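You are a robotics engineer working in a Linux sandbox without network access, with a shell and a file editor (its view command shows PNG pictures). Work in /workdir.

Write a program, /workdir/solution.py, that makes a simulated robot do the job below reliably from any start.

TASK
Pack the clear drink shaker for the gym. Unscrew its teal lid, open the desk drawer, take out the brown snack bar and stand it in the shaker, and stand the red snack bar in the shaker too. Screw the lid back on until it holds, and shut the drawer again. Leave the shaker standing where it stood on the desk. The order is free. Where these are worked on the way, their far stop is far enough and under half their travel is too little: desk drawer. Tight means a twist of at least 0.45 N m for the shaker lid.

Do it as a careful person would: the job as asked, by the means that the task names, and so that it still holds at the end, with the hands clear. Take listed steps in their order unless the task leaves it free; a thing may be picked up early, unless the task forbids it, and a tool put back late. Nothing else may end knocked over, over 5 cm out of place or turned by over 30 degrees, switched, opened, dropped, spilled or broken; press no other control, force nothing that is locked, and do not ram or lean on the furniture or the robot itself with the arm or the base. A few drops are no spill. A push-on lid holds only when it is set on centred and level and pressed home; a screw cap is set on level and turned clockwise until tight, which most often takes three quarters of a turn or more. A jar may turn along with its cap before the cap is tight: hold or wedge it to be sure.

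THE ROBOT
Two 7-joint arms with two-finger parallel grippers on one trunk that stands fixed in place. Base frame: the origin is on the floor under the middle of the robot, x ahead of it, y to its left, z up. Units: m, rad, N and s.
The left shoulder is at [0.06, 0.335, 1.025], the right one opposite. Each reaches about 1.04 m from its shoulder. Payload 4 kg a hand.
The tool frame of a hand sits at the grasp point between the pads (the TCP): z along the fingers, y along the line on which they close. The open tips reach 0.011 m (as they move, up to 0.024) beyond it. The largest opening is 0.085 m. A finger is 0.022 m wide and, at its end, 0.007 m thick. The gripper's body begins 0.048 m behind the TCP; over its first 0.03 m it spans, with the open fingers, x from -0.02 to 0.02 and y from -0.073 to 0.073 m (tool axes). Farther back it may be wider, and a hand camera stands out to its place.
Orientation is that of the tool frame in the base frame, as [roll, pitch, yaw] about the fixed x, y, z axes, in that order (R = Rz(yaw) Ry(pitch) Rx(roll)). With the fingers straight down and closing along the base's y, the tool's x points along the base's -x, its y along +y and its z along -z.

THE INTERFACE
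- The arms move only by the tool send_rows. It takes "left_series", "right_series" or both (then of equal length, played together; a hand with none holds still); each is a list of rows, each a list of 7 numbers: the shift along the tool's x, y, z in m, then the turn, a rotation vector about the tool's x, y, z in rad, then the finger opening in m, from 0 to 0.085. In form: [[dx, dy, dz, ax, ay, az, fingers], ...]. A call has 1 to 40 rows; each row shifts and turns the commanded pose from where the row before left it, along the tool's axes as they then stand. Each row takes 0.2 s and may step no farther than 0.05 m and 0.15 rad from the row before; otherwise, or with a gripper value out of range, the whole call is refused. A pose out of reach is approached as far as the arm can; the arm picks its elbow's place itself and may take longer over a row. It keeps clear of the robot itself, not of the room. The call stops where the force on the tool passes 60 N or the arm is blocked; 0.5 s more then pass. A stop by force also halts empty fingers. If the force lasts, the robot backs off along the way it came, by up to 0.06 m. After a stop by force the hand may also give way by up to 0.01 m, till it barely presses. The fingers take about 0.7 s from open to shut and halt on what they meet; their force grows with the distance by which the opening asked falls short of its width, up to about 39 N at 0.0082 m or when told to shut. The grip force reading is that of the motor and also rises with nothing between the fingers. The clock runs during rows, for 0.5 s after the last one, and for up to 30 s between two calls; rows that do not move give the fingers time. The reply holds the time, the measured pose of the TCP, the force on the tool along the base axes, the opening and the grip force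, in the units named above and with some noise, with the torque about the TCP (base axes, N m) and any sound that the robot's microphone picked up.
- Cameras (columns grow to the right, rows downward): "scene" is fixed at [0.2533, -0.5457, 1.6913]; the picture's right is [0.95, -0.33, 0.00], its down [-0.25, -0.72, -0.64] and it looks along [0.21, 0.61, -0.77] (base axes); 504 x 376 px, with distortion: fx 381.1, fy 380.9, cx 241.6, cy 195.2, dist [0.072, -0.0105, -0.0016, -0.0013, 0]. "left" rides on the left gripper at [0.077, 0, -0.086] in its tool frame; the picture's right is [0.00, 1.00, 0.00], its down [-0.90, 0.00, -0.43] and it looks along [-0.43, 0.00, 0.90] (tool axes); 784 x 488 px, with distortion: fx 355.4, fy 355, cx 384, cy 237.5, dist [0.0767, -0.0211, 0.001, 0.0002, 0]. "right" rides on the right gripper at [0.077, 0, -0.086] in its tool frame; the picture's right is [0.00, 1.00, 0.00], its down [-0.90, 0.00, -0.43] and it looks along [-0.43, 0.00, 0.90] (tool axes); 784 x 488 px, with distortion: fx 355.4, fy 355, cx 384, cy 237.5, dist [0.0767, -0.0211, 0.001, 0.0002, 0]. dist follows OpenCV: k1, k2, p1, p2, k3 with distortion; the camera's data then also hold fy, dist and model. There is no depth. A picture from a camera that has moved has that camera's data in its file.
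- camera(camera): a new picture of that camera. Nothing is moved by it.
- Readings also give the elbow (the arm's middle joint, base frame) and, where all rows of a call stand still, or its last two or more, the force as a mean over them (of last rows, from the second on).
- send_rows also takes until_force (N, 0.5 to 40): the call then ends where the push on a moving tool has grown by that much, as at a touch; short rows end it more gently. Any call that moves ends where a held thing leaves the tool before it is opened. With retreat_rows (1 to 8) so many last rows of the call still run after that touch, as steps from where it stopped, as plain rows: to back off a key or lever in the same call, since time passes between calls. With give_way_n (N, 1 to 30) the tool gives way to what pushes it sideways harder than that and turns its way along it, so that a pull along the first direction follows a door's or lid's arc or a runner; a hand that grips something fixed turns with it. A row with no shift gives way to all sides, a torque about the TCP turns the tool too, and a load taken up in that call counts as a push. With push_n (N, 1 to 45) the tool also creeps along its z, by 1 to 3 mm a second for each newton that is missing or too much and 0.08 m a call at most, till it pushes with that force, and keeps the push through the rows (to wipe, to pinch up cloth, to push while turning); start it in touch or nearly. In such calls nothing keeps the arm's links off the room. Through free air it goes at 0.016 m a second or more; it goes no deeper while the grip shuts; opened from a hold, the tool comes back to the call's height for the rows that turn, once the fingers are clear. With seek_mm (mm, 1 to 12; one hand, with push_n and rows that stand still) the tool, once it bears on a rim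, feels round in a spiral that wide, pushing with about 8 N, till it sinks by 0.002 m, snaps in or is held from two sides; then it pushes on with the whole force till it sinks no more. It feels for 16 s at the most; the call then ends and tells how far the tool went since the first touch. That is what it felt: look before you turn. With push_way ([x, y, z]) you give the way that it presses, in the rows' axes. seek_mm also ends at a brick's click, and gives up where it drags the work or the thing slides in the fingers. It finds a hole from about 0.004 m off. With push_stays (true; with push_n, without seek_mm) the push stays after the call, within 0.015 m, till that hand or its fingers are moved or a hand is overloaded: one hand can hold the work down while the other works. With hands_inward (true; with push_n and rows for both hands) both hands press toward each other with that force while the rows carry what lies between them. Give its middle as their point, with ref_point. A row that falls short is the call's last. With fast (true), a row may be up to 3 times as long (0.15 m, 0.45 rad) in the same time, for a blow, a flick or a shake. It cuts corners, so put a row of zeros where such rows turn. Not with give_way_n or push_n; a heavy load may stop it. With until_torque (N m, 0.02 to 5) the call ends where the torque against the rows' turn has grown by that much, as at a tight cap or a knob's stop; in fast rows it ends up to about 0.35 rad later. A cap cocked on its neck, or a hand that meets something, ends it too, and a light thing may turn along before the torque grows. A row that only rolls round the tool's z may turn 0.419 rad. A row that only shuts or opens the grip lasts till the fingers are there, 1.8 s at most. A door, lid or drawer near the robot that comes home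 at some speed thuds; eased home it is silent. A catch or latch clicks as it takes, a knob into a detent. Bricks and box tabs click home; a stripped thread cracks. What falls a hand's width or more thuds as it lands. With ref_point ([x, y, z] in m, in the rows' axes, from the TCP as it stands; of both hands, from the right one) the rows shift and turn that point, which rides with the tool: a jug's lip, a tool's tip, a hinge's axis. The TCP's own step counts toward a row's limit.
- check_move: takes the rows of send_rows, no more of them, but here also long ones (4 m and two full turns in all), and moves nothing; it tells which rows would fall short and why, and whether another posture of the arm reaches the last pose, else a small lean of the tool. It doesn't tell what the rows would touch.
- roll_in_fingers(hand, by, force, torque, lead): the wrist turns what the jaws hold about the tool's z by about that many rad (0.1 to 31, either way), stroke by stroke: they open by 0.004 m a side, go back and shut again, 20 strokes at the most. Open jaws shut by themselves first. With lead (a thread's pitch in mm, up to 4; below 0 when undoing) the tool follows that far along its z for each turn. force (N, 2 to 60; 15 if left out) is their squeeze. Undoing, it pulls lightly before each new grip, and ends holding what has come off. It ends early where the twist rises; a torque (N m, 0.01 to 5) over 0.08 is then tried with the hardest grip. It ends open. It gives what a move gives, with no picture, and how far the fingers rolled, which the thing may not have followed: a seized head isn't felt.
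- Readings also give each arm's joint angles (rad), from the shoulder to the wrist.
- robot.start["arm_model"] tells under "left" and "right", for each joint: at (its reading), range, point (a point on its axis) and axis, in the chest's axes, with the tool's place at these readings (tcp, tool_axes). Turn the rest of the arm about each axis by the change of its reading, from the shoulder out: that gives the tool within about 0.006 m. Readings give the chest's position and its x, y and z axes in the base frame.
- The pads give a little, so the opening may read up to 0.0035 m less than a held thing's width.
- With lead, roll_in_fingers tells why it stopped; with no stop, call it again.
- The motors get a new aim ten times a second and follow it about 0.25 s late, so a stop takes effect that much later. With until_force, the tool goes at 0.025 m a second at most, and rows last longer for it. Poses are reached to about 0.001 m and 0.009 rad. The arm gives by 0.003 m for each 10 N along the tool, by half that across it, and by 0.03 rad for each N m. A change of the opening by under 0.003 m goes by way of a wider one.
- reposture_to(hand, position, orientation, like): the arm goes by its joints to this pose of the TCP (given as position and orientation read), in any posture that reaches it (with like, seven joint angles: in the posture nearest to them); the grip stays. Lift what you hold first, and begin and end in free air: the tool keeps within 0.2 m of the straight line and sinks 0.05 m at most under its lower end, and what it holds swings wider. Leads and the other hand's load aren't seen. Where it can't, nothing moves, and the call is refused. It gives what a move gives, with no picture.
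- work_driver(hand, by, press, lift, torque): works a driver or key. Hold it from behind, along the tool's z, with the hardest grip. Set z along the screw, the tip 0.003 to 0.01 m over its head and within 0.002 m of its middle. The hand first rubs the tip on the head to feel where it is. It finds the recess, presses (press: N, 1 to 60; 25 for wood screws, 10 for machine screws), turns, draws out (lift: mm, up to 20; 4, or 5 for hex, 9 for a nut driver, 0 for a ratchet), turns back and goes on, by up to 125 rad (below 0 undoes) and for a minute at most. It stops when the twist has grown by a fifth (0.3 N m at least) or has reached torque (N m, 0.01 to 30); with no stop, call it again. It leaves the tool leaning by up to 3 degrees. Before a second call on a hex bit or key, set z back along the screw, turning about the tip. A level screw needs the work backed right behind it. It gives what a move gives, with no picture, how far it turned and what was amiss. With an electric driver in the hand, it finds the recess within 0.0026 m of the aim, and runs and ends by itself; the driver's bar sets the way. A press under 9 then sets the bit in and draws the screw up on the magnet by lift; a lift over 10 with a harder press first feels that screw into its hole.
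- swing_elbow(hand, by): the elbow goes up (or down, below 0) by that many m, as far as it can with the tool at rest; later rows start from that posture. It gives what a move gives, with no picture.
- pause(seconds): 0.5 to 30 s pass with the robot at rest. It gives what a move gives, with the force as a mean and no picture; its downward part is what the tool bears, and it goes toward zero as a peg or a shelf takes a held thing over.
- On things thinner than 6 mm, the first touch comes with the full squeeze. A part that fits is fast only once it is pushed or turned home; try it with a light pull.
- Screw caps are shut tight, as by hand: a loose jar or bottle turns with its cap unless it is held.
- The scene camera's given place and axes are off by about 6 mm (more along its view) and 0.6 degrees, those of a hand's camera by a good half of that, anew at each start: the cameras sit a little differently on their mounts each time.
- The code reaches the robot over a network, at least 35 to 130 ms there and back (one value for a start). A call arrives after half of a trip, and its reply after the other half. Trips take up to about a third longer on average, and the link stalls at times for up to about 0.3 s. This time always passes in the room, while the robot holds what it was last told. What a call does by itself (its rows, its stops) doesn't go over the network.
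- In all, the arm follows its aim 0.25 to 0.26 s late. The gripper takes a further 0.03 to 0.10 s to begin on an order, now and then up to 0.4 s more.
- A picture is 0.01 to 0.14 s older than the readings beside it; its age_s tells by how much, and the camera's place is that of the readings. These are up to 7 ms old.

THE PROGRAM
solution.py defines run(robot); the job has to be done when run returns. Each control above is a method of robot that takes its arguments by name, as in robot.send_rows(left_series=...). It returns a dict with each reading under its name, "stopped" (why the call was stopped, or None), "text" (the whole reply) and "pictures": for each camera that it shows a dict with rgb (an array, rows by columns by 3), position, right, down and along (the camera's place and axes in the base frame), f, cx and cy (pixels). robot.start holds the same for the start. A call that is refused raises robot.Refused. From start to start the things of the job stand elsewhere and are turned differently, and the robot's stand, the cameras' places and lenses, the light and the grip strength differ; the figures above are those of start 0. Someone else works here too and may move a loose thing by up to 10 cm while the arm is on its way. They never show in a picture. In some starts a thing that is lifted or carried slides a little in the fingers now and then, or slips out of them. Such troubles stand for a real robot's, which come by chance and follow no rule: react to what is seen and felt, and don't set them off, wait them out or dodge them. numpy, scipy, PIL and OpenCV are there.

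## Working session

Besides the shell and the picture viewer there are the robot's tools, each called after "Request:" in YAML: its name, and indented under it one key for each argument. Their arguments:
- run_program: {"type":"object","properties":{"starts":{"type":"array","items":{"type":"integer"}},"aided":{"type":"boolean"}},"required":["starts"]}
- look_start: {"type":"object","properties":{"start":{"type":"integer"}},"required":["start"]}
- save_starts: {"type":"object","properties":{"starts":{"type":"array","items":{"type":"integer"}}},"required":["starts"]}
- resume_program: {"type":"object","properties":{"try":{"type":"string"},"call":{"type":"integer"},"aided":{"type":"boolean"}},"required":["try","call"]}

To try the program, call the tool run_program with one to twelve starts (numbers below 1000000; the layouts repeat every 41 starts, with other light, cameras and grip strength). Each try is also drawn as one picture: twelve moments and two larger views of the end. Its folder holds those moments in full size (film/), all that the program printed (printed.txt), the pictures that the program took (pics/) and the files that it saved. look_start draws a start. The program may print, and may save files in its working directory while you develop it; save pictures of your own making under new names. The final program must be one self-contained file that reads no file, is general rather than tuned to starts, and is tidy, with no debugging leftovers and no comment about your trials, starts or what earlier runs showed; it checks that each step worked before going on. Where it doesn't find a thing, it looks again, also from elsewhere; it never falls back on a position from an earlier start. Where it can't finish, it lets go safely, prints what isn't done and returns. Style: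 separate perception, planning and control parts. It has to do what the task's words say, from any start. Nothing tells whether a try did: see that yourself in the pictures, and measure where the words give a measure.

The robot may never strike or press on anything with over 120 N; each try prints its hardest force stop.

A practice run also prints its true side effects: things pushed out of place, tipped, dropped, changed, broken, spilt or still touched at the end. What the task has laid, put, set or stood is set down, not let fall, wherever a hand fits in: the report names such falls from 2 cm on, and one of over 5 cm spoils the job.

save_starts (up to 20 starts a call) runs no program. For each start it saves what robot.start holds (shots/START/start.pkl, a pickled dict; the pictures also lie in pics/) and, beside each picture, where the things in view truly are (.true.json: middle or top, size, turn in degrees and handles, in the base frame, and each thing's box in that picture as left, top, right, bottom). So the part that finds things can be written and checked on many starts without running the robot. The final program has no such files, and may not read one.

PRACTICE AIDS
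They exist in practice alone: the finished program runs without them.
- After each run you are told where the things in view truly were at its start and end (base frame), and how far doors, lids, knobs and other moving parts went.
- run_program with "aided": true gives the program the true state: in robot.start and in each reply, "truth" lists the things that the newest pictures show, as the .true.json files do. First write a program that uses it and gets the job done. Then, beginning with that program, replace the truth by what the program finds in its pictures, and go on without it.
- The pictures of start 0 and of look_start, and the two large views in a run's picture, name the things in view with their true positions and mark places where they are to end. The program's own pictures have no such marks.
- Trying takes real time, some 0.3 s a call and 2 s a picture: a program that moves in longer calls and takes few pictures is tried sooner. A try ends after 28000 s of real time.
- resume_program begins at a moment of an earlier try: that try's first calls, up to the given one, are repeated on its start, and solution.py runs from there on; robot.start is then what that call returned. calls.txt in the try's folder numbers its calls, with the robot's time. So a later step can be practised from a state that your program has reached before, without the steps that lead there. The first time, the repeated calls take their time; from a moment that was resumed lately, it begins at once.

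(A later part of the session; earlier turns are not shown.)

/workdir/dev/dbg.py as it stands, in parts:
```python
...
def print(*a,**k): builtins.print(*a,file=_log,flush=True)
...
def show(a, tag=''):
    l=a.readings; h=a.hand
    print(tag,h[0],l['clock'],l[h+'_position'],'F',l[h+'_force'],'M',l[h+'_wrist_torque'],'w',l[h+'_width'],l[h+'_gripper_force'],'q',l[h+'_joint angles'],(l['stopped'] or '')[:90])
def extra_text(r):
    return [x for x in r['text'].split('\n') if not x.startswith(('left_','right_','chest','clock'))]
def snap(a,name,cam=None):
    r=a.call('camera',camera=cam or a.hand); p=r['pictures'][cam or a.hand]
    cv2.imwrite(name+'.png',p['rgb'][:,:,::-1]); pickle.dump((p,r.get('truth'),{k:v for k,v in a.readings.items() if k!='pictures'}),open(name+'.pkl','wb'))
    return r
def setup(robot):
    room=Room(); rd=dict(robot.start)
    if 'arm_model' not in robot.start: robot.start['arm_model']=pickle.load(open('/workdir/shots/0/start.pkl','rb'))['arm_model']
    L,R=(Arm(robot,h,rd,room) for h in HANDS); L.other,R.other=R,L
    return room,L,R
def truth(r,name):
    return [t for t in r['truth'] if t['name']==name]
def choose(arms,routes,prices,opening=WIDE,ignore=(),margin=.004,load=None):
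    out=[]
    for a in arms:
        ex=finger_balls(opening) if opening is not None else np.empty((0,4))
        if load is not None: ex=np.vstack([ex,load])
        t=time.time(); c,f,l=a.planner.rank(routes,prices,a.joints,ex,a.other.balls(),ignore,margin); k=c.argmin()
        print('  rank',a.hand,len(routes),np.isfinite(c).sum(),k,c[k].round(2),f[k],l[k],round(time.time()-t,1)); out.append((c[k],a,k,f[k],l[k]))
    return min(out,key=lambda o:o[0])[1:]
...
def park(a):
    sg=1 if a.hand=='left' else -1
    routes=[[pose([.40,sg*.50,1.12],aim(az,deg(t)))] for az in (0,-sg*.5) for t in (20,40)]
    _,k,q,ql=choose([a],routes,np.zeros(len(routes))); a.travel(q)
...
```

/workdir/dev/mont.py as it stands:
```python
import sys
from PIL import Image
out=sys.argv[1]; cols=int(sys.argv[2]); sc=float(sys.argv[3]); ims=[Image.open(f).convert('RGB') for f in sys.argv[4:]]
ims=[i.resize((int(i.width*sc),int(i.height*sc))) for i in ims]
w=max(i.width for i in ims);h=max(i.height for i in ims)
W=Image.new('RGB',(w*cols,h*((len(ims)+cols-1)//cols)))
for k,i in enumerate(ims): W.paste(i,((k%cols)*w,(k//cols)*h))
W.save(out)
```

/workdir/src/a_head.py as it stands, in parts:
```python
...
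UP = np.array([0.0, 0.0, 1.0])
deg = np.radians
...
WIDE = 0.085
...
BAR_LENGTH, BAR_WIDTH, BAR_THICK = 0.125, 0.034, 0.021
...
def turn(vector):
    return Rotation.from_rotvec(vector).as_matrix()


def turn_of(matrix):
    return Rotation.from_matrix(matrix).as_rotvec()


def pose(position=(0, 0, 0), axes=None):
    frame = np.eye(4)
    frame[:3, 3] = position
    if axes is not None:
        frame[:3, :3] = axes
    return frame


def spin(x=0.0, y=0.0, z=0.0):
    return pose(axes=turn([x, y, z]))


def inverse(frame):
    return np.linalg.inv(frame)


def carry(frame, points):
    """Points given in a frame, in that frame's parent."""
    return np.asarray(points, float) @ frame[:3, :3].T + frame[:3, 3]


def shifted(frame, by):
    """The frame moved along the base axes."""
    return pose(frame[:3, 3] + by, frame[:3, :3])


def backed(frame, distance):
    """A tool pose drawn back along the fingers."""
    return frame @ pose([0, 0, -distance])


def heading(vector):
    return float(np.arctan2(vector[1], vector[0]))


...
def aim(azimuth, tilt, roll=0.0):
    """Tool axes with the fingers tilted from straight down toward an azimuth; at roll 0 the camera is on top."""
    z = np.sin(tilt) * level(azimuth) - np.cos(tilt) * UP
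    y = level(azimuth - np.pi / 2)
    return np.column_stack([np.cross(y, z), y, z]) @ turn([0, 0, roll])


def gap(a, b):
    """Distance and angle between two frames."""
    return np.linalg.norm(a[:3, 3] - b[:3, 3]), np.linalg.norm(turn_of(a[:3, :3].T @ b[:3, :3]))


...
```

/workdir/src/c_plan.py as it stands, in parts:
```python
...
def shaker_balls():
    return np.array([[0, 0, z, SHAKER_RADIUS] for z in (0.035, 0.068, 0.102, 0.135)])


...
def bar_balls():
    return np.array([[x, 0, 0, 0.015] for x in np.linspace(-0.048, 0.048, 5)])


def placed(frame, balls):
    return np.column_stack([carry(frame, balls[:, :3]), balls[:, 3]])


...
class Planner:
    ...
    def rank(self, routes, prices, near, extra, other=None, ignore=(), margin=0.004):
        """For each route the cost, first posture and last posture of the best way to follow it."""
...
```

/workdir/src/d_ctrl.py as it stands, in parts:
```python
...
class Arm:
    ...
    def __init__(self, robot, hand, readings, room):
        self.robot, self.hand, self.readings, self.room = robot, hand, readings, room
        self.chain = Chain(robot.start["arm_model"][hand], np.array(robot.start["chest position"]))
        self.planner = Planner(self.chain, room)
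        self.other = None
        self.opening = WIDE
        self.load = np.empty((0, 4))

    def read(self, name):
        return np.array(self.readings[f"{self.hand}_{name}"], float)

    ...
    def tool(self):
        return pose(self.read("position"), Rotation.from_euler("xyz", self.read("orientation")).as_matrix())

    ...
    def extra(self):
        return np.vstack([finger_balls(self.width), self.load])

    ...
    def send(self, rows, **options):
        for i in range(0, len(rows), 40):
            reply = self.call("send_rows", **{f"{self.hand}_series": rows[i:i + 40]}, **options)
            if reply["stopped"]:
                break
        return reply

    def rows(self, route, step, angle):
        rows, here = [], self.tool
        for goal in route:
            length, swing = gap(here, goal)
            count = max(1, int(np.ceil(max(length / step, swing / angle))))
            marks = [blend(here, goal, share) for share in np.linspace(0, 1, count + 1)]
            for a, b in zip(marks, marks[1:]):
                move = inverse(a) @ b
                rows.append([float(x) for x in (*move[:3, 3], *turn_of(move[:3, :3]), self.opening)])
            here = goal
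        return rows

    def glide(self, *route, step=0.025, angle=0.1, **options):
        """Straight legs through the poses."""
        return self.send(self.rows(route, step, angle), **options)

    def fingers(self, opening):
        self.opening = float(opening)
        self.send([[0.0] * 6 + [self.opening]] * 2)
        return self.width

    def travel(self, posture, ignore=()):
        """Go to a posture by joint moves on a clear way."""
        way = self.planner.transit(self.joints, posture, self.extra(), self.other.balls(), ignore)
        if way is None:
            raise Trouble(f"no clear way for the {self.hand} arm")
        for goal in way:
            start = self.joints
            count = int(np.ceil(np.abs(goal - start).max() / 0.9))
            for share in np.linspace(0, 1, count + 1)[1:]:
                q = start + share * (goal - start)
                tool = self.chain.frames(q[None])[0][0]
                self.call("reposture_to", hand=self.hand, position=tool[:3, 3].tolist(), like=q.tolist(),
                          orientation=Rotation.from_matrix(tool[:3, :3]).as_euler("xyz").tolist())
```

```bash
cd /workdir/runs/010_start0; sed -e "s/'size': \[[^]]*\], //g; s/'name': //g; s/\"[a-z]* joints allow[^\"]*\",\?//" log.txt | cut -c1-260 | tail -n +3 | grep -v '^\[\]' | sed 's/ q \[[^]]*\]//' ; python3 /workdir/dev/mont.py /workdir/pics/m.png 3 .75 g1.png g2.png l1.png l2a.png l2b.png l2s.png l3a.png l3b.png l3s.png
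```

```text
left 1.6064904063545689 18 [ 0.1598  1.1136  0.0014  2.0011  0.0031 -1.4914 -0.0013] [ 0.3143  1.1224  0.01    2.2552  0.5696 -1.7225  0.1189]
right 1.6568222222410776 18 [ 0.5988  1.2085  0.0004  1.4449  0.003  -1.0302 -0.0019] [ 0.3803  1.1229  0.0946  2.2576  0.5471 -1.7653  0.0491]
  settle 2 [0.002  0.0073]
[{'drink shaker', 'centre': [0.837, 0.203, 0.864], 'yaw': 36.0, 'tilt': 0, 'foot_top_z': [0.78, 0.948]}]
in l 30.1 [0.8351, 0.2029, 0.8541] F [0.0, 0.9, 0.6] M [0.03, -0.01, -0.01] w 0.085 0.1 
shut l 31.6 [0.8348, 0.2029, 0.8542] F [-0.5, -0.2, -0.3] M [-0.02, 0.03, 0.01] w 0.0787 38.5 
[{'drink shaker', 'centre': [0.837, 0.203, 0.864], 'yaw': 36.0, 'tilt': 0, 'foot_top_z': [0.78, 0.948]}]
up l 33.1 [0.8349, 0.2034, 0.8862] F [0.4, -0.3, -0.8] M [0.03, 0.02, -0.04] w 0.0787 38.4 
work l 37.4 [0.5503, -0.0018, 0.8837] F [-0.8, -0.9, -1.8] M [-0.01, 0.04, 0.01] w 0.0787 38.7 
[{'drink shaker', 'centre': [0.552, -0.004, 0.893], 'yaw': -4.0, 'tilt': 0, 'foot_top_z': [0.809, 0.977]}]
  rank right 12 12 5 0.34 [ 0.5833  0.717   0.      0.8085 -0.001   1.6164  1.3336] [ 0.5821  0.7299 -0.0029  1.0079  0.001   1.4042  1.3325] 0.1
  settle 2 [0.001  0.0109]
 r 47.9 [0.5512, -0.0035, 0.9766] F [0.0, -0.6, 0.1] M [0.02, 0.02, -0.01] w 0.0851 0.0 
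 l 47.9 [0.5511, -0.0018, 0.8842] F [0.3, 0.1, 0.0] M [0.0, 0.01, 0.03] w 0.0787 38.7 
shut r 49.6 [0.5517, -0.0033, 0.9771] F [0.7, 1.3, 1.8] M [0.12, -0.15, 0.02] w 0.0758 38.8 
 l 49.6 [0.5506, -0.0021, 0.8838] F [-1.8, -1.1, -2.8] M [-0.06, 0.09, -0.02] w 0.0787 38.4 
axis7 [-0.0085  0.0019  1.    ] [ 0.0063 -0.0009 -1.    ]
roll r 63.7 [0.5516, -0.0033, 0.9781] F [0.1, -0.8, -0.2] M [0.01, 0.0, 0.0] w 0.0853 0.1 
 l 63.7 [0.5511, -0.0018, 0.8842] F [0.0, -0.8, -1.5] M [0.0, -0.01, -0.02] w 0.0787 38.6 
['fingers rolled: -0.995', 'strokes: 2']
[{'shaker lid', 'centre': [0.553, -0.004, 0.972], 'yaw': 53.0, 'tilt': 0, 'foot_top_z': [0.962, 0.982]}]
[{'shaker lid', 'centre': [0.553, -0.004, 0.972], 'yaw': 53.0, 'tilt': 0, 'foot_top_z': [0.962, 0.982]}]
roll r 77.5 [0.5513, -0.0034, 0.9798] F [-0.3, -0.4, 0.6] M [-0.02, -0.03, -0.03] w 0.0853 0.0 
 l 77.5 [0.5511, -0.0018, 0.8841] F [0.9, 0.5, -1.1] M [0.01, 0.01, -0.01] w 0.0787 38.3 
['fingers rolled: -0.995', 'strokes: 2']
[{'shaker lid', 'centre': [0.553, -0.004, 0.972], 'yaw': 111.0, 'tilt': 0, 'foot_top_z': [0.962, 0.982]}]
[{'shaker lid', 'centre': [0.553, -0.004, 0.972], 'yaw': 111.0, 'tilt': 0, 'foot_top_z': [0.962, 0.982]}]
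roll r 90.9 [0.5524, -0.0032, 0.9801] F [0.0, -0.2, -0.7] M [0.01, 0.01, 0.0] w 0.0853 0.0 
 l 90.9 [0.5511, -0.0018, 0.8842] F [0.9, -0.6, -0.9] M [-0.02, 0.0, 0.01] w 0.0787 38.6 
['fingers rolled: -0.995', 'strokes: 2']
[{'shaker lid', 'centre': [0.553, -0.004, 0.973], 'yaw': 167.0, 'tilt': 0, 'foot_top_z': [0.963, 0.983]}]
[{'shaker lid', 'centre': [0.553, -0.004, 0.973], 'yaw': 167.0, 'tilt': 0, 'foot_top_z': [0.963, 0.983]}]
roll r 104.3 [0.5529, -0.004, 0.981] F [-0.6, -0.7, 0.4] M [-0.01, 0.0, 0.0] w 0.0853 0.1 
 l 104.3 [0.5511, -0.0018, 0.8842] F [-0.6, 0.0, -1.6] M [0.01, 0.0, 0.02] w 0.0787 38.2 
['fingers rolled: -0.995', 'strokes: 2']
[{'shaker lid', 'centre': [0.553, -0.004, 0.974], 'yaw': -136.0, 'tilt': 0, 'foot_top_z': [0.963, 0.984]}]
[{'shaker lid', 'centre': [0.553, -0.004, 0.974], 'yaw': -136.0, 'tilt': 0, 'foot_top_z': [0.963, 0.984]}]
roll r 117.7 [0.5525, -0.0037, 0.9827] F [0.2, -0.9, 0.2] M [0.0, -0.02, -0.01] w 0.0853 0.0 
 l 117.7 [0.5511, -0.0018, 0.8842] F [0.3, 0.1, -0.4] M [0.03, 0.01, 0.03] w 0.0787 38.6 
['fingers rolled: -0.995', 'strokes: 2']
[{'shaker lid', 'centre': [0.553, -0.004, 0.974], 'yaw': -78.0, 'tilt': 1, 'foot_top_z': [0.964, 0.985]}]
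[{'shaker lid', 'centre': [0.553, -0.004, 0.974], 'yaw': -78.0, 'tilt': 1, 'foot_top_z': [0.964, 0.985]}]
roll r 123.9 [0.553, -0.004, 0.9831] F [0.1, 0.5, 0.3] M [0.0, 0.04, -0.03] w 0.0853 0.0 
 l 123.9 [0.5511, -0.0019, 0.8843] F [0.0, -0.5, -1.1] M [0.03, -0.01, 0.03] w 0.0787 37.8 
['fingers rolled: -0.995', 'strokes: 1']
[{'shaker lid', 'centre': [0.553, -0.004, 0.974], 'yaw': -20.0, 'tilt': 1, 'foot_top_z': [0.964, 0.985]}]
[{'shaker lid', 'centre': [0.553, -0.004, 0.974], 'yaw': -20.0, 'tilt': 1, 'foot_top_z': [0.964, 0.985]}]
roll r 137.4 [0.5524, -0.0047, 0.9843] F [-0.4, -0.3, -0.8] M [0.03, 0.0, 0.0] w 0.0853 0.1 
 l 137.4 [0.5511, -0.0018, 0.8842] F [-0.7, 0.2, -0.9] M [-0.01, -0.01, 0.04] w 0.0787 38.3 
['fingers rolled: -0.995', 'strokes: 1']
[{'shaker lid', 'centre': [0.553, -0.004, 0.974], 'yaw': 37.0, 'tilt': 1, 'foot_top_z': [0.964, 0.985]}]
[{'shaker lid', 'centre': [0.553, -0.004, 0.974], 'yaw': 37.0, 'tilt': 1, 'foot_top_z': [0.964, 0.985]}]
roll r 150.9 [0.5529, -0.0046, 0.9846] F [-0.3, -0.1, 0.1] M [0.01, -0.02, -0.01] w 0.0853 0.0 
 l 150.9 [0.5511, -0.0018, 0.8842] F [-1.0, 0.2, -1.4] M [0.01, 0.03, 0.03] w 0.0787 38.3 
['fingers rolled: -0.995', 'strokes: 1']
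[{'shaker lid', 'centre': [0.553, -0.004, 0.974], 'yaw': 95.0, 'tilt': 1, 'foot_top_z': [0.964, 0.985]}]
[{'shaker lid', 'centre': [0.553, -0.004, 0.974], 'yaw': 95.0, 'tilt': 1, 'foot_top_z': [0.964, 0.985]}]
roll r 164.3 [0.5527, -0.0046, 0.9854] F [-0.1, 0.0, 0.1] M [0.0, -0.02, -0.01] w 0.0853 0.0 
 l 164.3 [0.5511, -0.0018, 0.8842] F [-0.1, 0.9, -0.6] M [0.0, -0.02, -0.04] w 0.0787 38.9 
['fingers rolled: -0.995', 'strokes: 1']
[{'shaker lid', 'centre': [0.553, -0.004, 0.974], 'yaw': 152.0, 'tilt': 1, 'foot_top_z': [0.964, 0.985]}]
[{'shaker lid', 'centre': [0.553, -0.004, 0.974], 'yaw': 152.0, 'tilt': 1, 'foot_top_z': [0.964, 0.985]}]
roll r 177.8 [0.5532, -0.0045, 0.9862] F [0.8, -1.1, -0.2] M [0.02, 0.03, 0.0] w 0.0853 0.1 
 l 177.8 [0.5511, -0.0018, 0.8842] F [-0.2, -0.8, -1.4] M [-0.01, -0.03, -0.04] w 0.0787 38.6 
['fingers rolled: -0.995', 'strokes: 1']
[{'shaker lid', 'centre': [0.553, -0.004, 0.974], 'yaw': -150.0, 'tilt': 1, 'foot_top_z': [0.964, 0.985]}]
[{'shaker lid', 'centre': [0.553, -0.004, 0.974], 'yaw': -150.0, 'tilt': 1, 'foot_top_z': [0.964, 0.985]}]
 r 180.2 [0.5525, -0.0042, 1.0259] F [-0.2, -0.7, -0.6] M [-0.03, 0.0, -0.01] w 0.0754 38.6 
[{'drink shaker', 'centre': [0.553, -0.004, 0.894], 'yaw': -5.0, 'tilt': 1, 'foot_top_z': [0.809, 0.978]}, {'desk drawer', 'centre': [0.795, 0.059, 0.661], 'handles': [[0.616, -0.185, 0.66]], 'moves': 'slides', 'axis': [-1.0, 0.0, 0.0], 'now': 0.0, 'shut_open'
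```

View /workdir/pics/m.png

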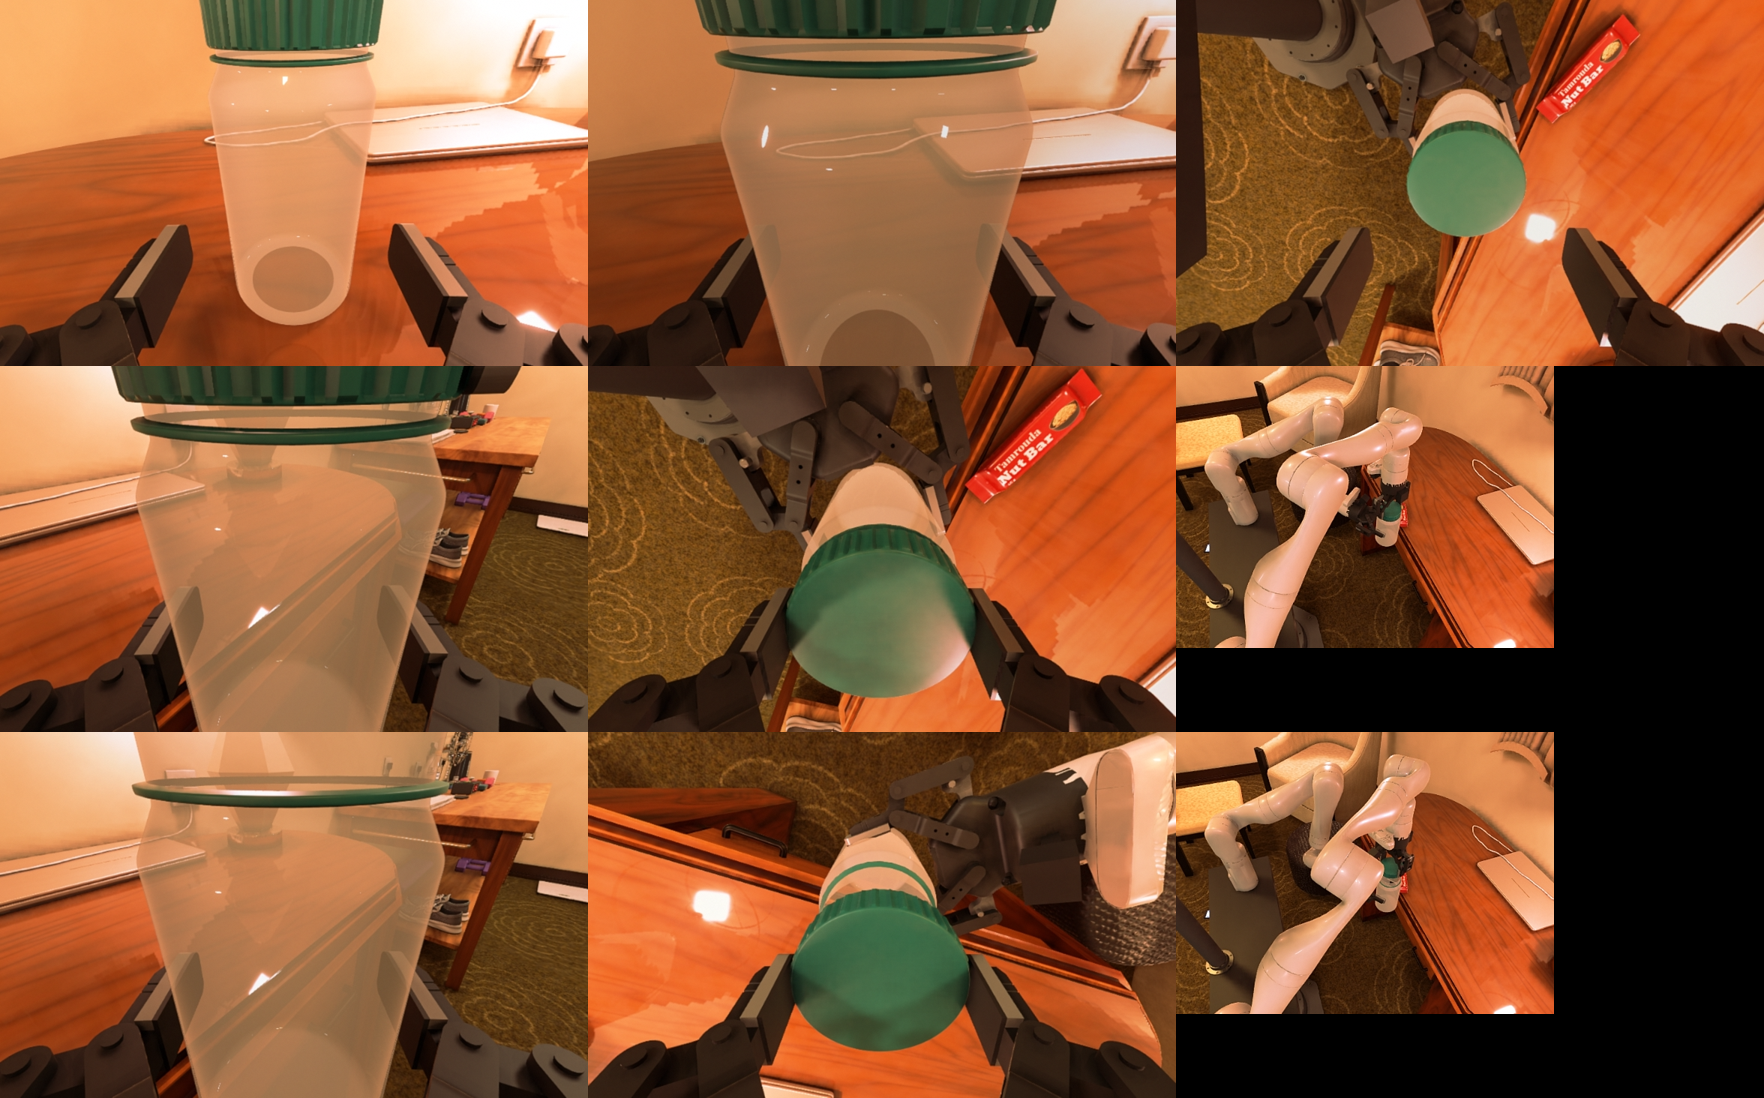

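```bash
cd /workdir/src && python3 - <<'E'
s=open('d_ctrl.py').read()
s=s.replace("        self.load = np.empty((0, 4))\n","        self.load = np.empty((0, 4))\n        self.command = self.tool\n")
s=s.replace("rows, here = [], self.tool","rows, here = [], self.command")
s=s.replace("""        return self.send(self.rows(route, step, angle), **options)
""","""        reply = self.send(self.rows(route, step, angle), **options)
        length, swing = gap(self.tool, route[-1])
        astray = reply["stopped"] or "push_n" in options or length > 0.012 or swing > 0.06
        self.command = self.tool if astray else route[-1]
        return reply
""")
s=s.replace("""as_euler("xyz").tolist())
""","""as_euler("xyz").tolist())
                self.command = tool
""")
open('d_ctrl.py','w').write(s)
E
cat > ../dev/e4.py <<'E'
def run(robot):
    room,L,R=setup(robot); a,b=L,R; a.opening=b.opening=0.
    S=pose([.553,-.004,.809])
    T=b.tool; show(b)
    r=b.glide(shifted(T,-.06*UP),until_force=4,step=.004); show(b,'touch'); show(a); print(truth(r,'shaker lid'))
    for k in range(3):
        T0=b.tool
        r=b.glide(T0@spin(z=1.3),T0@spin(z=2.6),angle=.15,push_n=5,until_torque=.7); show(b,'turn'); show(a); print(extra_text(r),truth(r,'shaker lid'), turn_of(T0[:3,:3].T@b.tool[:3,:3]))
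        if r['stopped']: break
        b.fingers(WIDE); b.glide(b.command@spin(z=-2.6),angle=.3); b.fingers(0); show(b,'regrip')
    for k in range(6):
        r=b.glide(b.command@spin(z=.03),angle=.015); show(b,'more'); print(extra_text(r),truth(r,'shaker lid'))
        if abs(b.read('wrist_torque')[2])>.8: break
    b.fingers(WIDE); b.glide(backed(b.tool,.06))
    rng=np.random.default_rng(0); T=b.command
    for i in range(5):
        G=shifted(T,rng.uniform(-.06,.06,3)+[0,-.1,0])@spin(*rng.uniform(-.2,.2,3)); b.glide(G); e=[(b.tool[:3,3]-G[:3,3])*1000]
        for j in range(3):
            b.glide(shifted(b.command,.8*(G[:3,3]-b.tool[:3,3]))); e.append((b.tool[:3,3]-G[:3,3])*1000)
        print(np.round(e,1).tolist(), turn_of(G[:3,:3].T@b.tool[:3,:3]))
E
cat a_head.py c_plan.py d_ctrl.py ../dev/dbg.py ../dev/e4.py > ../solution.py; tail -3 ../runs/010_start0/calls.txt
cat > /workdir/dev/lg <<'E'
#!/bin/bash
sed -e "s/'size': \[[^]]*\], //g; s/'name': //g; s/\"[a-z]* joints allow[^\"]*\",\?//" $1/log.txt | grep -v '^\[\]' | sed 's/ q \[[^]]*\]//' | cut -c1-${2:-260}
E
chmod +x /workdir/dev/lg
```

```text
52 180.3 s camera
53 180.4 s camera
54 180.5 s camera
```

Request:
resume_program:
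  try: "010_start0"
  call: 54
  aided: true

```text
start 0: the program ran to its end; ended at 238 s after 36 calls; force stops 0; side effects: shaker was pushed out of place; shaker is still touched; picture: runs/011_start0/film.png
truly, at the start (base frame, m): drink shaker middle [0.837, 0.203, 0.864], turned 36.0 degrees; desk drawer middle [0.795, 0.059, 0.661], slid to 0.0 (shut 0.0, open 0.3); snack bar middle [0.667, 0.094, 0.79], turned 70.0 degrees
truly, at the end (base frame, m): drink shaker middle [0.551, -0.003, 0.89], turned -6.0 degrees; desk drawer middle [0.795, 0.059, 0.661], slid to 0.0 (shut 0.0, open 0.3); snack bar middle [0.667, 0.094, 0.79], turned 70.0 degrees; shaker lid middle [0.552, -0.003, 0.968], turned -132.0 degrees
truly, parts that move: desk drawer slides from 0 (shut) to 300 (open) mm: 0 at the start, 0 to 0 on the way, 0 at the end; laptop lid turns from 0 (shut) to 125 (open) degrees: -0 at the start, -0 to -0 on the way, -0 at the end
```

```bash
cd /workdir; dev/lg runs/011_start0 330
```

```text
 r 181.6 [0.5519, -0.0043, 1.0251] F [-0.5, 1.0, 0.4] M [0.03, -0.02, 0.0] w 0.0757 38.5 
touch r 184.2 [0.5527, -0.004, 0.9978] F [-0.7, -0.4, 0.4] M [0.02, 0.02, -0.02] w 0.0757 38.7 stopped in row 10 (right hand): the force on the tool changed by as much as was asked; the
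 l 184.2 [0.551, -0.0015, 0.8818] F [0.8, 0.4, -2.0] M [-0.05, -0.04, 0.02] w 0.0789 38.3 stopped in row 10 (right hand): the force on the tool changed by as much as was asked; the
[{'shaker lid', 'centre': [0.552, -0.004, 0.985], 'yaw': -151.0, 'tilt': 0, 'foot_top_z': [0.975, 0.995]}]
turn r 188.8 [0.5531, -0.0042, 0.9825] F [-0.6, -0.2, 4.9] M [-0.4, -0.4, 0.11] w 0.0757 38.7 
 l 188.8 [0.5512, -0.0008, 0.8808] F [0.3, 1.0, -5.5] M [0.37, 0.43, -0.09] w 0.0789 37.6 
regrip r 194.4 [0.5527, -0.0043, 0.979] F [-0.3, 0.6, 0.8] M [-0.01, -0.02, 0.04] w 0.0755 38.5 
turn r 198.9 [0.5534, -0.0037, 0.977] F [1.6, -0.3, 4.0] M [0.02, -0.04, 0.06] w 0.0755 39.5 
 l 198.9 [0.5507, -0.0011, 0.8814] F [-0.9, 0.2, -5.3] M [0.0, -0.14, -0.03] w 0.0789 38.0 
regrip r 204.8 [0.5527, -0.0038, 0.9733] F [-0.1, -0.9, 1.2] M [-0.01, 0.02, -0.01] w 0.0752 39.0 
turn r 206.7 [0.5527, -0.0034, 0.9721] F [0.5, 0.3, 1.1] M [-0.14, -0.11, -0.4] w 0.0752 38.1 stopped in row 6 (right hand): the torque grew by the amount asked; the commanded pose is 
 l 206.7 [0.5506, -0.0012, 0.8812] F [-0.4, -0.7, -3.6] M [0.2, 0.19, 0.45] w 0.0789 38.1 stopped in row 6 (right hand): the torque grew by the amount asked; the commanded pose is 
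[ 'stopped in row 6 (right hand): the torque grew by the amount asked; the commanded pose is now the measured one'] [{'shaker lid', 'centre': [0.553, -0.003, 0.968], 'yaw': -129.0, 'tilt': 1, 'foot_top_z': [0.958, 0.979]}] [0.0009 0.0003 0.6991]
more r 207.9 [0.5521, -0.0037, 0.9716] F [0.3, -1.0, 2.2] M [0.45, 0.06, -0.13] w 0.0752 38.6 
more r 209.1 [0.5512, -0.0036, 0.9717] F [-0.5, -2.5, 0.4] M [0.44, 0.13, 0.59] w 0.0752 38.1 
more r 210.2 [0.5516, -0.0028, 0.9718] F [-0.6, -0.6, 0.7] M [-0.03, -0.11, 0.76] w 0.0752 38.4 
more r 211.4 [0.5519, -0.0035, 0.9711] F [-1.3, 1.4, -0.7] M [-0.15, 0.01, 0.82] w 0.0752 38.3 
[[0.5, -1.0, -0.6], [1.3, -0.7, -0.8], [-0.5, -0.1, 0.3], [-0.3, 1.1, -1.0]] [ 0.0017  0.0031 -0.0176]
[[0.0, 0.3, -1.3], [-0.2, -1.1, -0.5], [0.4, -0.1, 0.4], [-0.4, 1.2, 0.4]] [ 0.0018 -0.0008 -0.0123]
[[0.3, 0.3, -0.3], [1.0, -1.0, -0.1], [-0.6, 0.6, 0.1], [0.5, -0.0, 0.4]] [ 0.      0.0073 -0.0086]
[[-0.1, -0.9, 0.4], [0.3, 0.3, -0.7], [0.2, 0.3, -0.5], [0.4, 0.2, 0.9]] [-0.0017  0.0017 -0.0143]
[[-0.1, -1.5, -0.7], [0.4, -0.0, -0.0], [0.9, 0.6, 1.0], [0.3, -0.3, -0.9]] [-0.0036 -0.0051 -0.0101]
```

```bash
cd /workdir/runs; python3 /workdir/dev/mont.py /workdir/pics/m.png 3 .8 009_start{0,1,3,10,13,14}/d1.png
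```

```text
(no output)
```

View /workdir/pics/m.png

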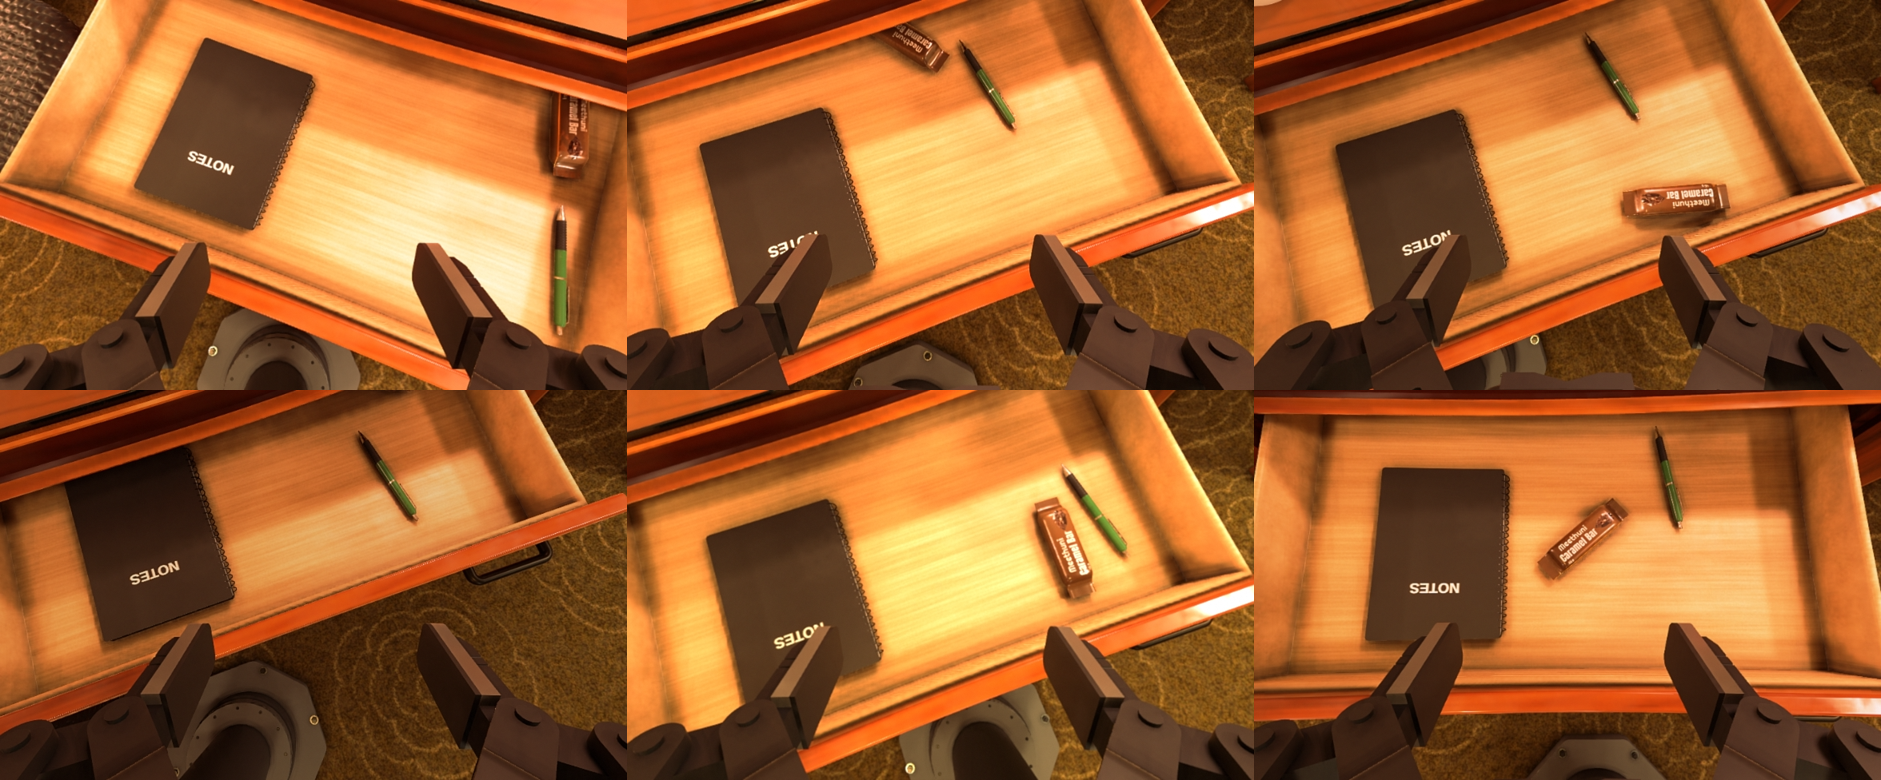

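```bash
cd /workdir/src && cat >> ../dev/dbg.py <<'E'
def tip_reach(w): return .024-.013*(w/.085)**2.2
def bar_grips(B,floor,tilts=(0,15,30,45,60,-15),gs=(-.015,-.035)):
    out=[]
    for end,t,g,roll in itertools.product((0,np.pi),tilts,gs,(0,np.pi)):
        F=B@spin(z=end); t_=deg(t); Rm=aim(heading(F[:3,0]),t_,roll)
        p=carry(F,[g,0,0])-.012*Rm[:,2]; p[2]=floor+.003+.022*np.cos(t_)+.011*abs(np.sin(t_))
        out.append((pose(p,Rm),F,abs(t)/100))
    return out
def pick(arms,B,floor):
    c=bar_grips(B,floor); routes=[[backed(G,.06),G,shifted(G,.05*UP)] for G,F,p in c]
    a,k,q,ql=choose(arms,routes,[x[2] for x in c],None); G,F,_=c[k]; rt=routes[k]
    a.fingers(.06); a.travel(q); a.glide(rt[0]); snap(a,'p1'); a.glide(G,step=.008,until_force=6); show(a,'at bar'); a.fingers(0); show(a,'shut')
    held=inverse(a.tool)@F; a.load=placed(held,bar_balls()); r=a.glide(rt[2],step=.01); show(a,'up'); print(extra_text(r)); snap(a,'p2')
    return a,held
TAKE=pose([BAR_LENGTH/2+.024-.022,0,0],np.array([[0,0,-1],[1,0,0],[0,-1,0.]]))
def handover(a,held,where=(.62,0,1.0),overlap=.022):
    b=a.other; sg=1 if b.hand=='left' else -1; Hs=[]
    take=TAKE@pose([0,0,overlap-.022])
    for az,t,roll in itertools.product((20,45,70,95),(45,70,90),range(0,360,45)):
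        Hs.append(pose(where,aim(-sg*deg(az),deg(t),deg(roll))@inverse(take)[:3,:3]))
    ca,qa,_=a.planner.rank([[H@inverse(held),backed(H@inverse(held),.06)] for H in Hs],np.zeros(len(Hs)),a.joints,a.extra())
    opts=[]
    for flip in (0,np.pi):
        cb,qb,_=b.planner.rank([[backed(H@take@spin(z=flip),.07),H@take@spin(z=flip)] for H in Hs],np.zeros(len(Hs)),b.joints,b.extra())
        opts+=[(ca[k]+cb[k],k,flip,qb[k]) for k in range(len(Hs))]
    c,k,flip,qb=min(opts,key=lambda o:o[0]); print('handover',c,k,flip)
    a.travel(qa[k]); b.fingers(.05); b.travel(qb); H=a.tool@held; G=H@take@spin(z=flip)
    b.glide(backed(G,.07)); snap(b,'o1'); r=b.glide(G,step=.008,until_force=5); show(b,'take'); print(extra_text(r)); b.fingers(0); show(b,'shut'); show(a); snap(a,'o2a'); snap(b,'o2b')
    h2=inverse(b.tool)@H; a.fingers(.06); a.load=np.empty((0,4)); a.glide(backed(a.command,.06)); show(b,'alone'); r=snap(a,'o3a'); snap(b,'o3b'); print(truth(r,'snack bar'),(b.tool@h2)[:3,3])
    b.load=placed(h2,bar_balls())
    return b,h2
E
cat > ../dev/e5.py <<'E'
def run(robot):
    room,L,R=setup(robot); a,b=L,R; a.opening=b.opening=0.; room.desk=pose([.795,.059,0])
    T=b.tool; b.glide(pose([.69,-.22,.90],T[:3,:3])); r=b.glide(pose([.69,-.22,.78],T[:3,:3]),step=.005,until_force=3); show(b,'lid down'); b.fingers(WIDE); b.glide(backed(b.tool,.08)); park(b)
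    G=pose([.837,.203,.855],aim(heading(np.array([.837,.203,0])-a.chain.shoulder),deg(87)))@pose([0,0,-.002])
    a.glide(shifted(G,.03*UP)); a.glide(shifted(G,-.01*UP),step=.004,until_force=4); show(a,'shaker down'); a.fingers(WIDE); G=a.tool; a.glide(backed(G,.06),shifted(backed(G,.09),.02*UP)); qs=a.joints
    room.things['shaker']=placed(pose([.837,.203,.78]),shaker_balls())
    a,held=pick([L],pose([.667,.094,.7905],turn([0,0,deg(70)])),.78)
    b,h2=handover(a,held); park(b)
    a.fingers(WIDE); a.travel(qs); a.glide(backed(G,.06)); a.glide(G,step=.005,until_force=4); a.fingers(0); show(a,'shaker'); del room.things['shaker']
    ins=inverse(a.tool)@pose([.837,.203,.78]); a.glide(shifted(G,.03*UP),pose([.55,0,.885],aim(-deg(65),deg(87))))
    S=a.tool@ins; print('S',S)
    routes=[]
    for az in range(0,360,30):
        T=S@pose([0,0,.168+.02+.0625],turn([0,0,deg(az)])@turn([0,-np.pi/2,0]))@inverse(h2); routes.append([T,shifted(T,-.12*UP)])
    _,k,q,ql=choose([b],routes,np.zeros(12),None); b.travel(q); T=routes[k][0]; b.glide(T); snap(b,'i1'); snap(a,'i1a')
    b.glide(shifted(T,-.12*UP),step=.008,until_force=4); show(b,'in'); r=snap(a,'i2a'); snap(b,'i2')
    b.glide(shifted(T,-.19*UP),step=.003,until_force=4); show(b,'deep'); print('foot',carry(inverse(S)@b.tool@h2,[-.0625,0,0]),'tcp',(inverse(S)@b.tool)[:3,3]); r=snap(a,'i3a'); snap(b,'i3'); print(truth(r,'snack bar'))
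    b.glide(shifted(b.tool,.003*UP)); b.fingers(.027); show(b,'open'); r=snap(a,'i4a'); print(truth(r,'snack bar'))
    b.glide(backed(b.tool,.07),step=.008); r=snap(a,'i5a'); snap(b,'i5'); print(truth(r,'snack bar'))
E
cat a_head.py c_plan.py d_ctrl.py ../dev/dbg.py ../dev/e5.py > ../solution.py
```

```text
(no output)
```

Request:
resume_program:
  try: "010_start0"
  call: 54
  aided: true

```text
start 0: the program ran to its end; ended at 300 s after 64 calls; force stops 0; side effects: shaker was pushed out of place; shaker is still touched; picture: runs/012_start0/film.png
truly, at the start (base frame, m): drink shaker middle [0.837, 0.203, 0.864], turned 36.0 degrees; desk drawer middle [0.795, 0.059, 0.661], slid to 0.0 (shut 0.0, open 0.3); snack bar middle [0.667, 0.094, 0.79], turned 70.0 degrees
truly, at the end (base frame, m): drink shaker middle [0.547, 0.007, 0.888], turned -20.0 degrees; desk drawer middle [0.795, 0.059, 0.661], slid to 0.0 (shut 0.0, open 0.3); snack bar middle [0.545, 0.008, 0.862], turned -20.0 degrees; shaker lid middle [0.69, -0.22, 0.79], turned -151.0 degrees
truly, parts that move: desk drawer slides from 0 (shut) to 300 (open) mm: 0 at the start, 0 to 0 on the way, 0 at the end; laptop lid turns from 0 (shut) to 125 (open) degrees: -0 at the start, -0 to -0 on the way, -0 at the end
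```

```bash
cd /workdir; dev/lg runs/012_start0 200 | grep -v rank; cd runs/012_start0;  python3 /workdir/dev/mont.py /workdir/pics/m.png 3 .75 p2.png o1.png o2a.png o3a.png o3b.png i1.png i3.png i3a.png i5.png
```

```text
lid down r 189.5 [0.6909, -0.221, 0.8039] F [0.4, -1.2, 0.2] M [0.01, -0.01, 0.03] w 0.0757 38.5 stopped in row 21 (right hand): the force on the tool changed by as much as was asked; the
shaker down l 205.1 [0.8356, 0.2033, 0.8572] F [-0.2, -0.7, 1.2] M [0.02, -0.02, 0.0] w 0.0789 38.8 stopped in row 10 (left hand): the force on the tool changed by as much as was asked; the 
at bar l 227.8 [0.6789, 0.1266, 0.8046] F [0.0, -0.2, 0.0] M [0.01, 0.01, 0.01] w 0.0604 0.2 
shut l 229.2 [0.6789, 0.1266, 0.8048] F [-0.1, -0.2, 0.6] M [0.01, 0.04, 0.0] w 0.0333 38.9 
up l 230.9 [0.679, 0.1275, 0.8548] F [-0.1, 0.1, -0.4] M [0.02, -0.03, -0.03] w 0.0333 38.8 
handover 0.5575583683890968 49 0
take r 248.2 [0.6042, -0.0425, 1.0448] F [0.3, 0.1, 0.2] M [-0.01, 0.0, 0.03] w 0.0504 0.1 
shut r 249.6 [0.6047, -0.0444, 1.0456] F [-1.2, -2.5, 1.6] M [0.0, 0.0, 0.08] w 0.0029 33.7 
 l 249.6 [0.6222, 0.0357, 0.9808] F [1.4, 2.0, -3.5] M [0.04, 0.0, 0.01] w 0.0333 39.2 
alone r 252.3 [0.6047, -0.0429, 1.0438] F [-0.3, -0.3, -0.4] M [-0.04, -0.02, 0.01] w 0.0029 33.9 
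[{'snack bar', 'centre': [0.621, 0.004, 0.996], 'yaw': 70.0, 'tilt': 60, 'foot_top_z': [0.938, 1.054]}] [0.6199 0.0014 0.9981]
shaker l 274.3 [0.8354, 0.2033, 0.8584] F [-0.5, 0.4, 0.7] M [-0.04, -0.03, -0.04] w 0.0783 39.0 
S [[ 0.571   0.821  -0.0049  0.5501]
 [-0.821   0.571   0.0012 -0.0023]
 [ 0.0038  0.0033  1.      0.806 ]
 [ 0.      0.      0.      1.    ]]
in r 290.6 [0.5503, -0.0029, 1.0013] F [0.1, 0.3, -0.4] M [0.0, -0.04, 0.0] w 0.0029 33.9 
deep r 295.5 [0.5503, -0.0022, 0.9547] F [-1.2, 0.4, 0.3] M [-0.02, 0.01, -0.01] w 0.0029 33.8 stopped in row 19 (right hand): the force on the tool changed by as much as was asked; the
foot [-0.0001  0.0011  0.0208] tcp [0.0006 0.0007 0.1487]
[{'snack bar', 'centre': [0.55, -0.001, 0.886], 'yaw': 0.0, 'tilt': 91, 'foot_top_z': [0.823, 0.949]}]
open r 297.7 [0.5475, -0.0005, 0.9574] F [-2.8, 2.5, -0.1] M [-0.05, -0.06, -0.02] w 0.0263 0.1 
[{'snack bar', 'centre': [0.547, 0.008, 0.861], 'yaw': -20.0, 'tilt': 120, 'foot_top_z': [0.802, 0.921]}]
[{'snack bar', 'centre': [0.545, 0.008, 0.862], 'yaw': -20.0, 'tilt': 121, 'foot_top_z': [0.803, 0.921]}]
```

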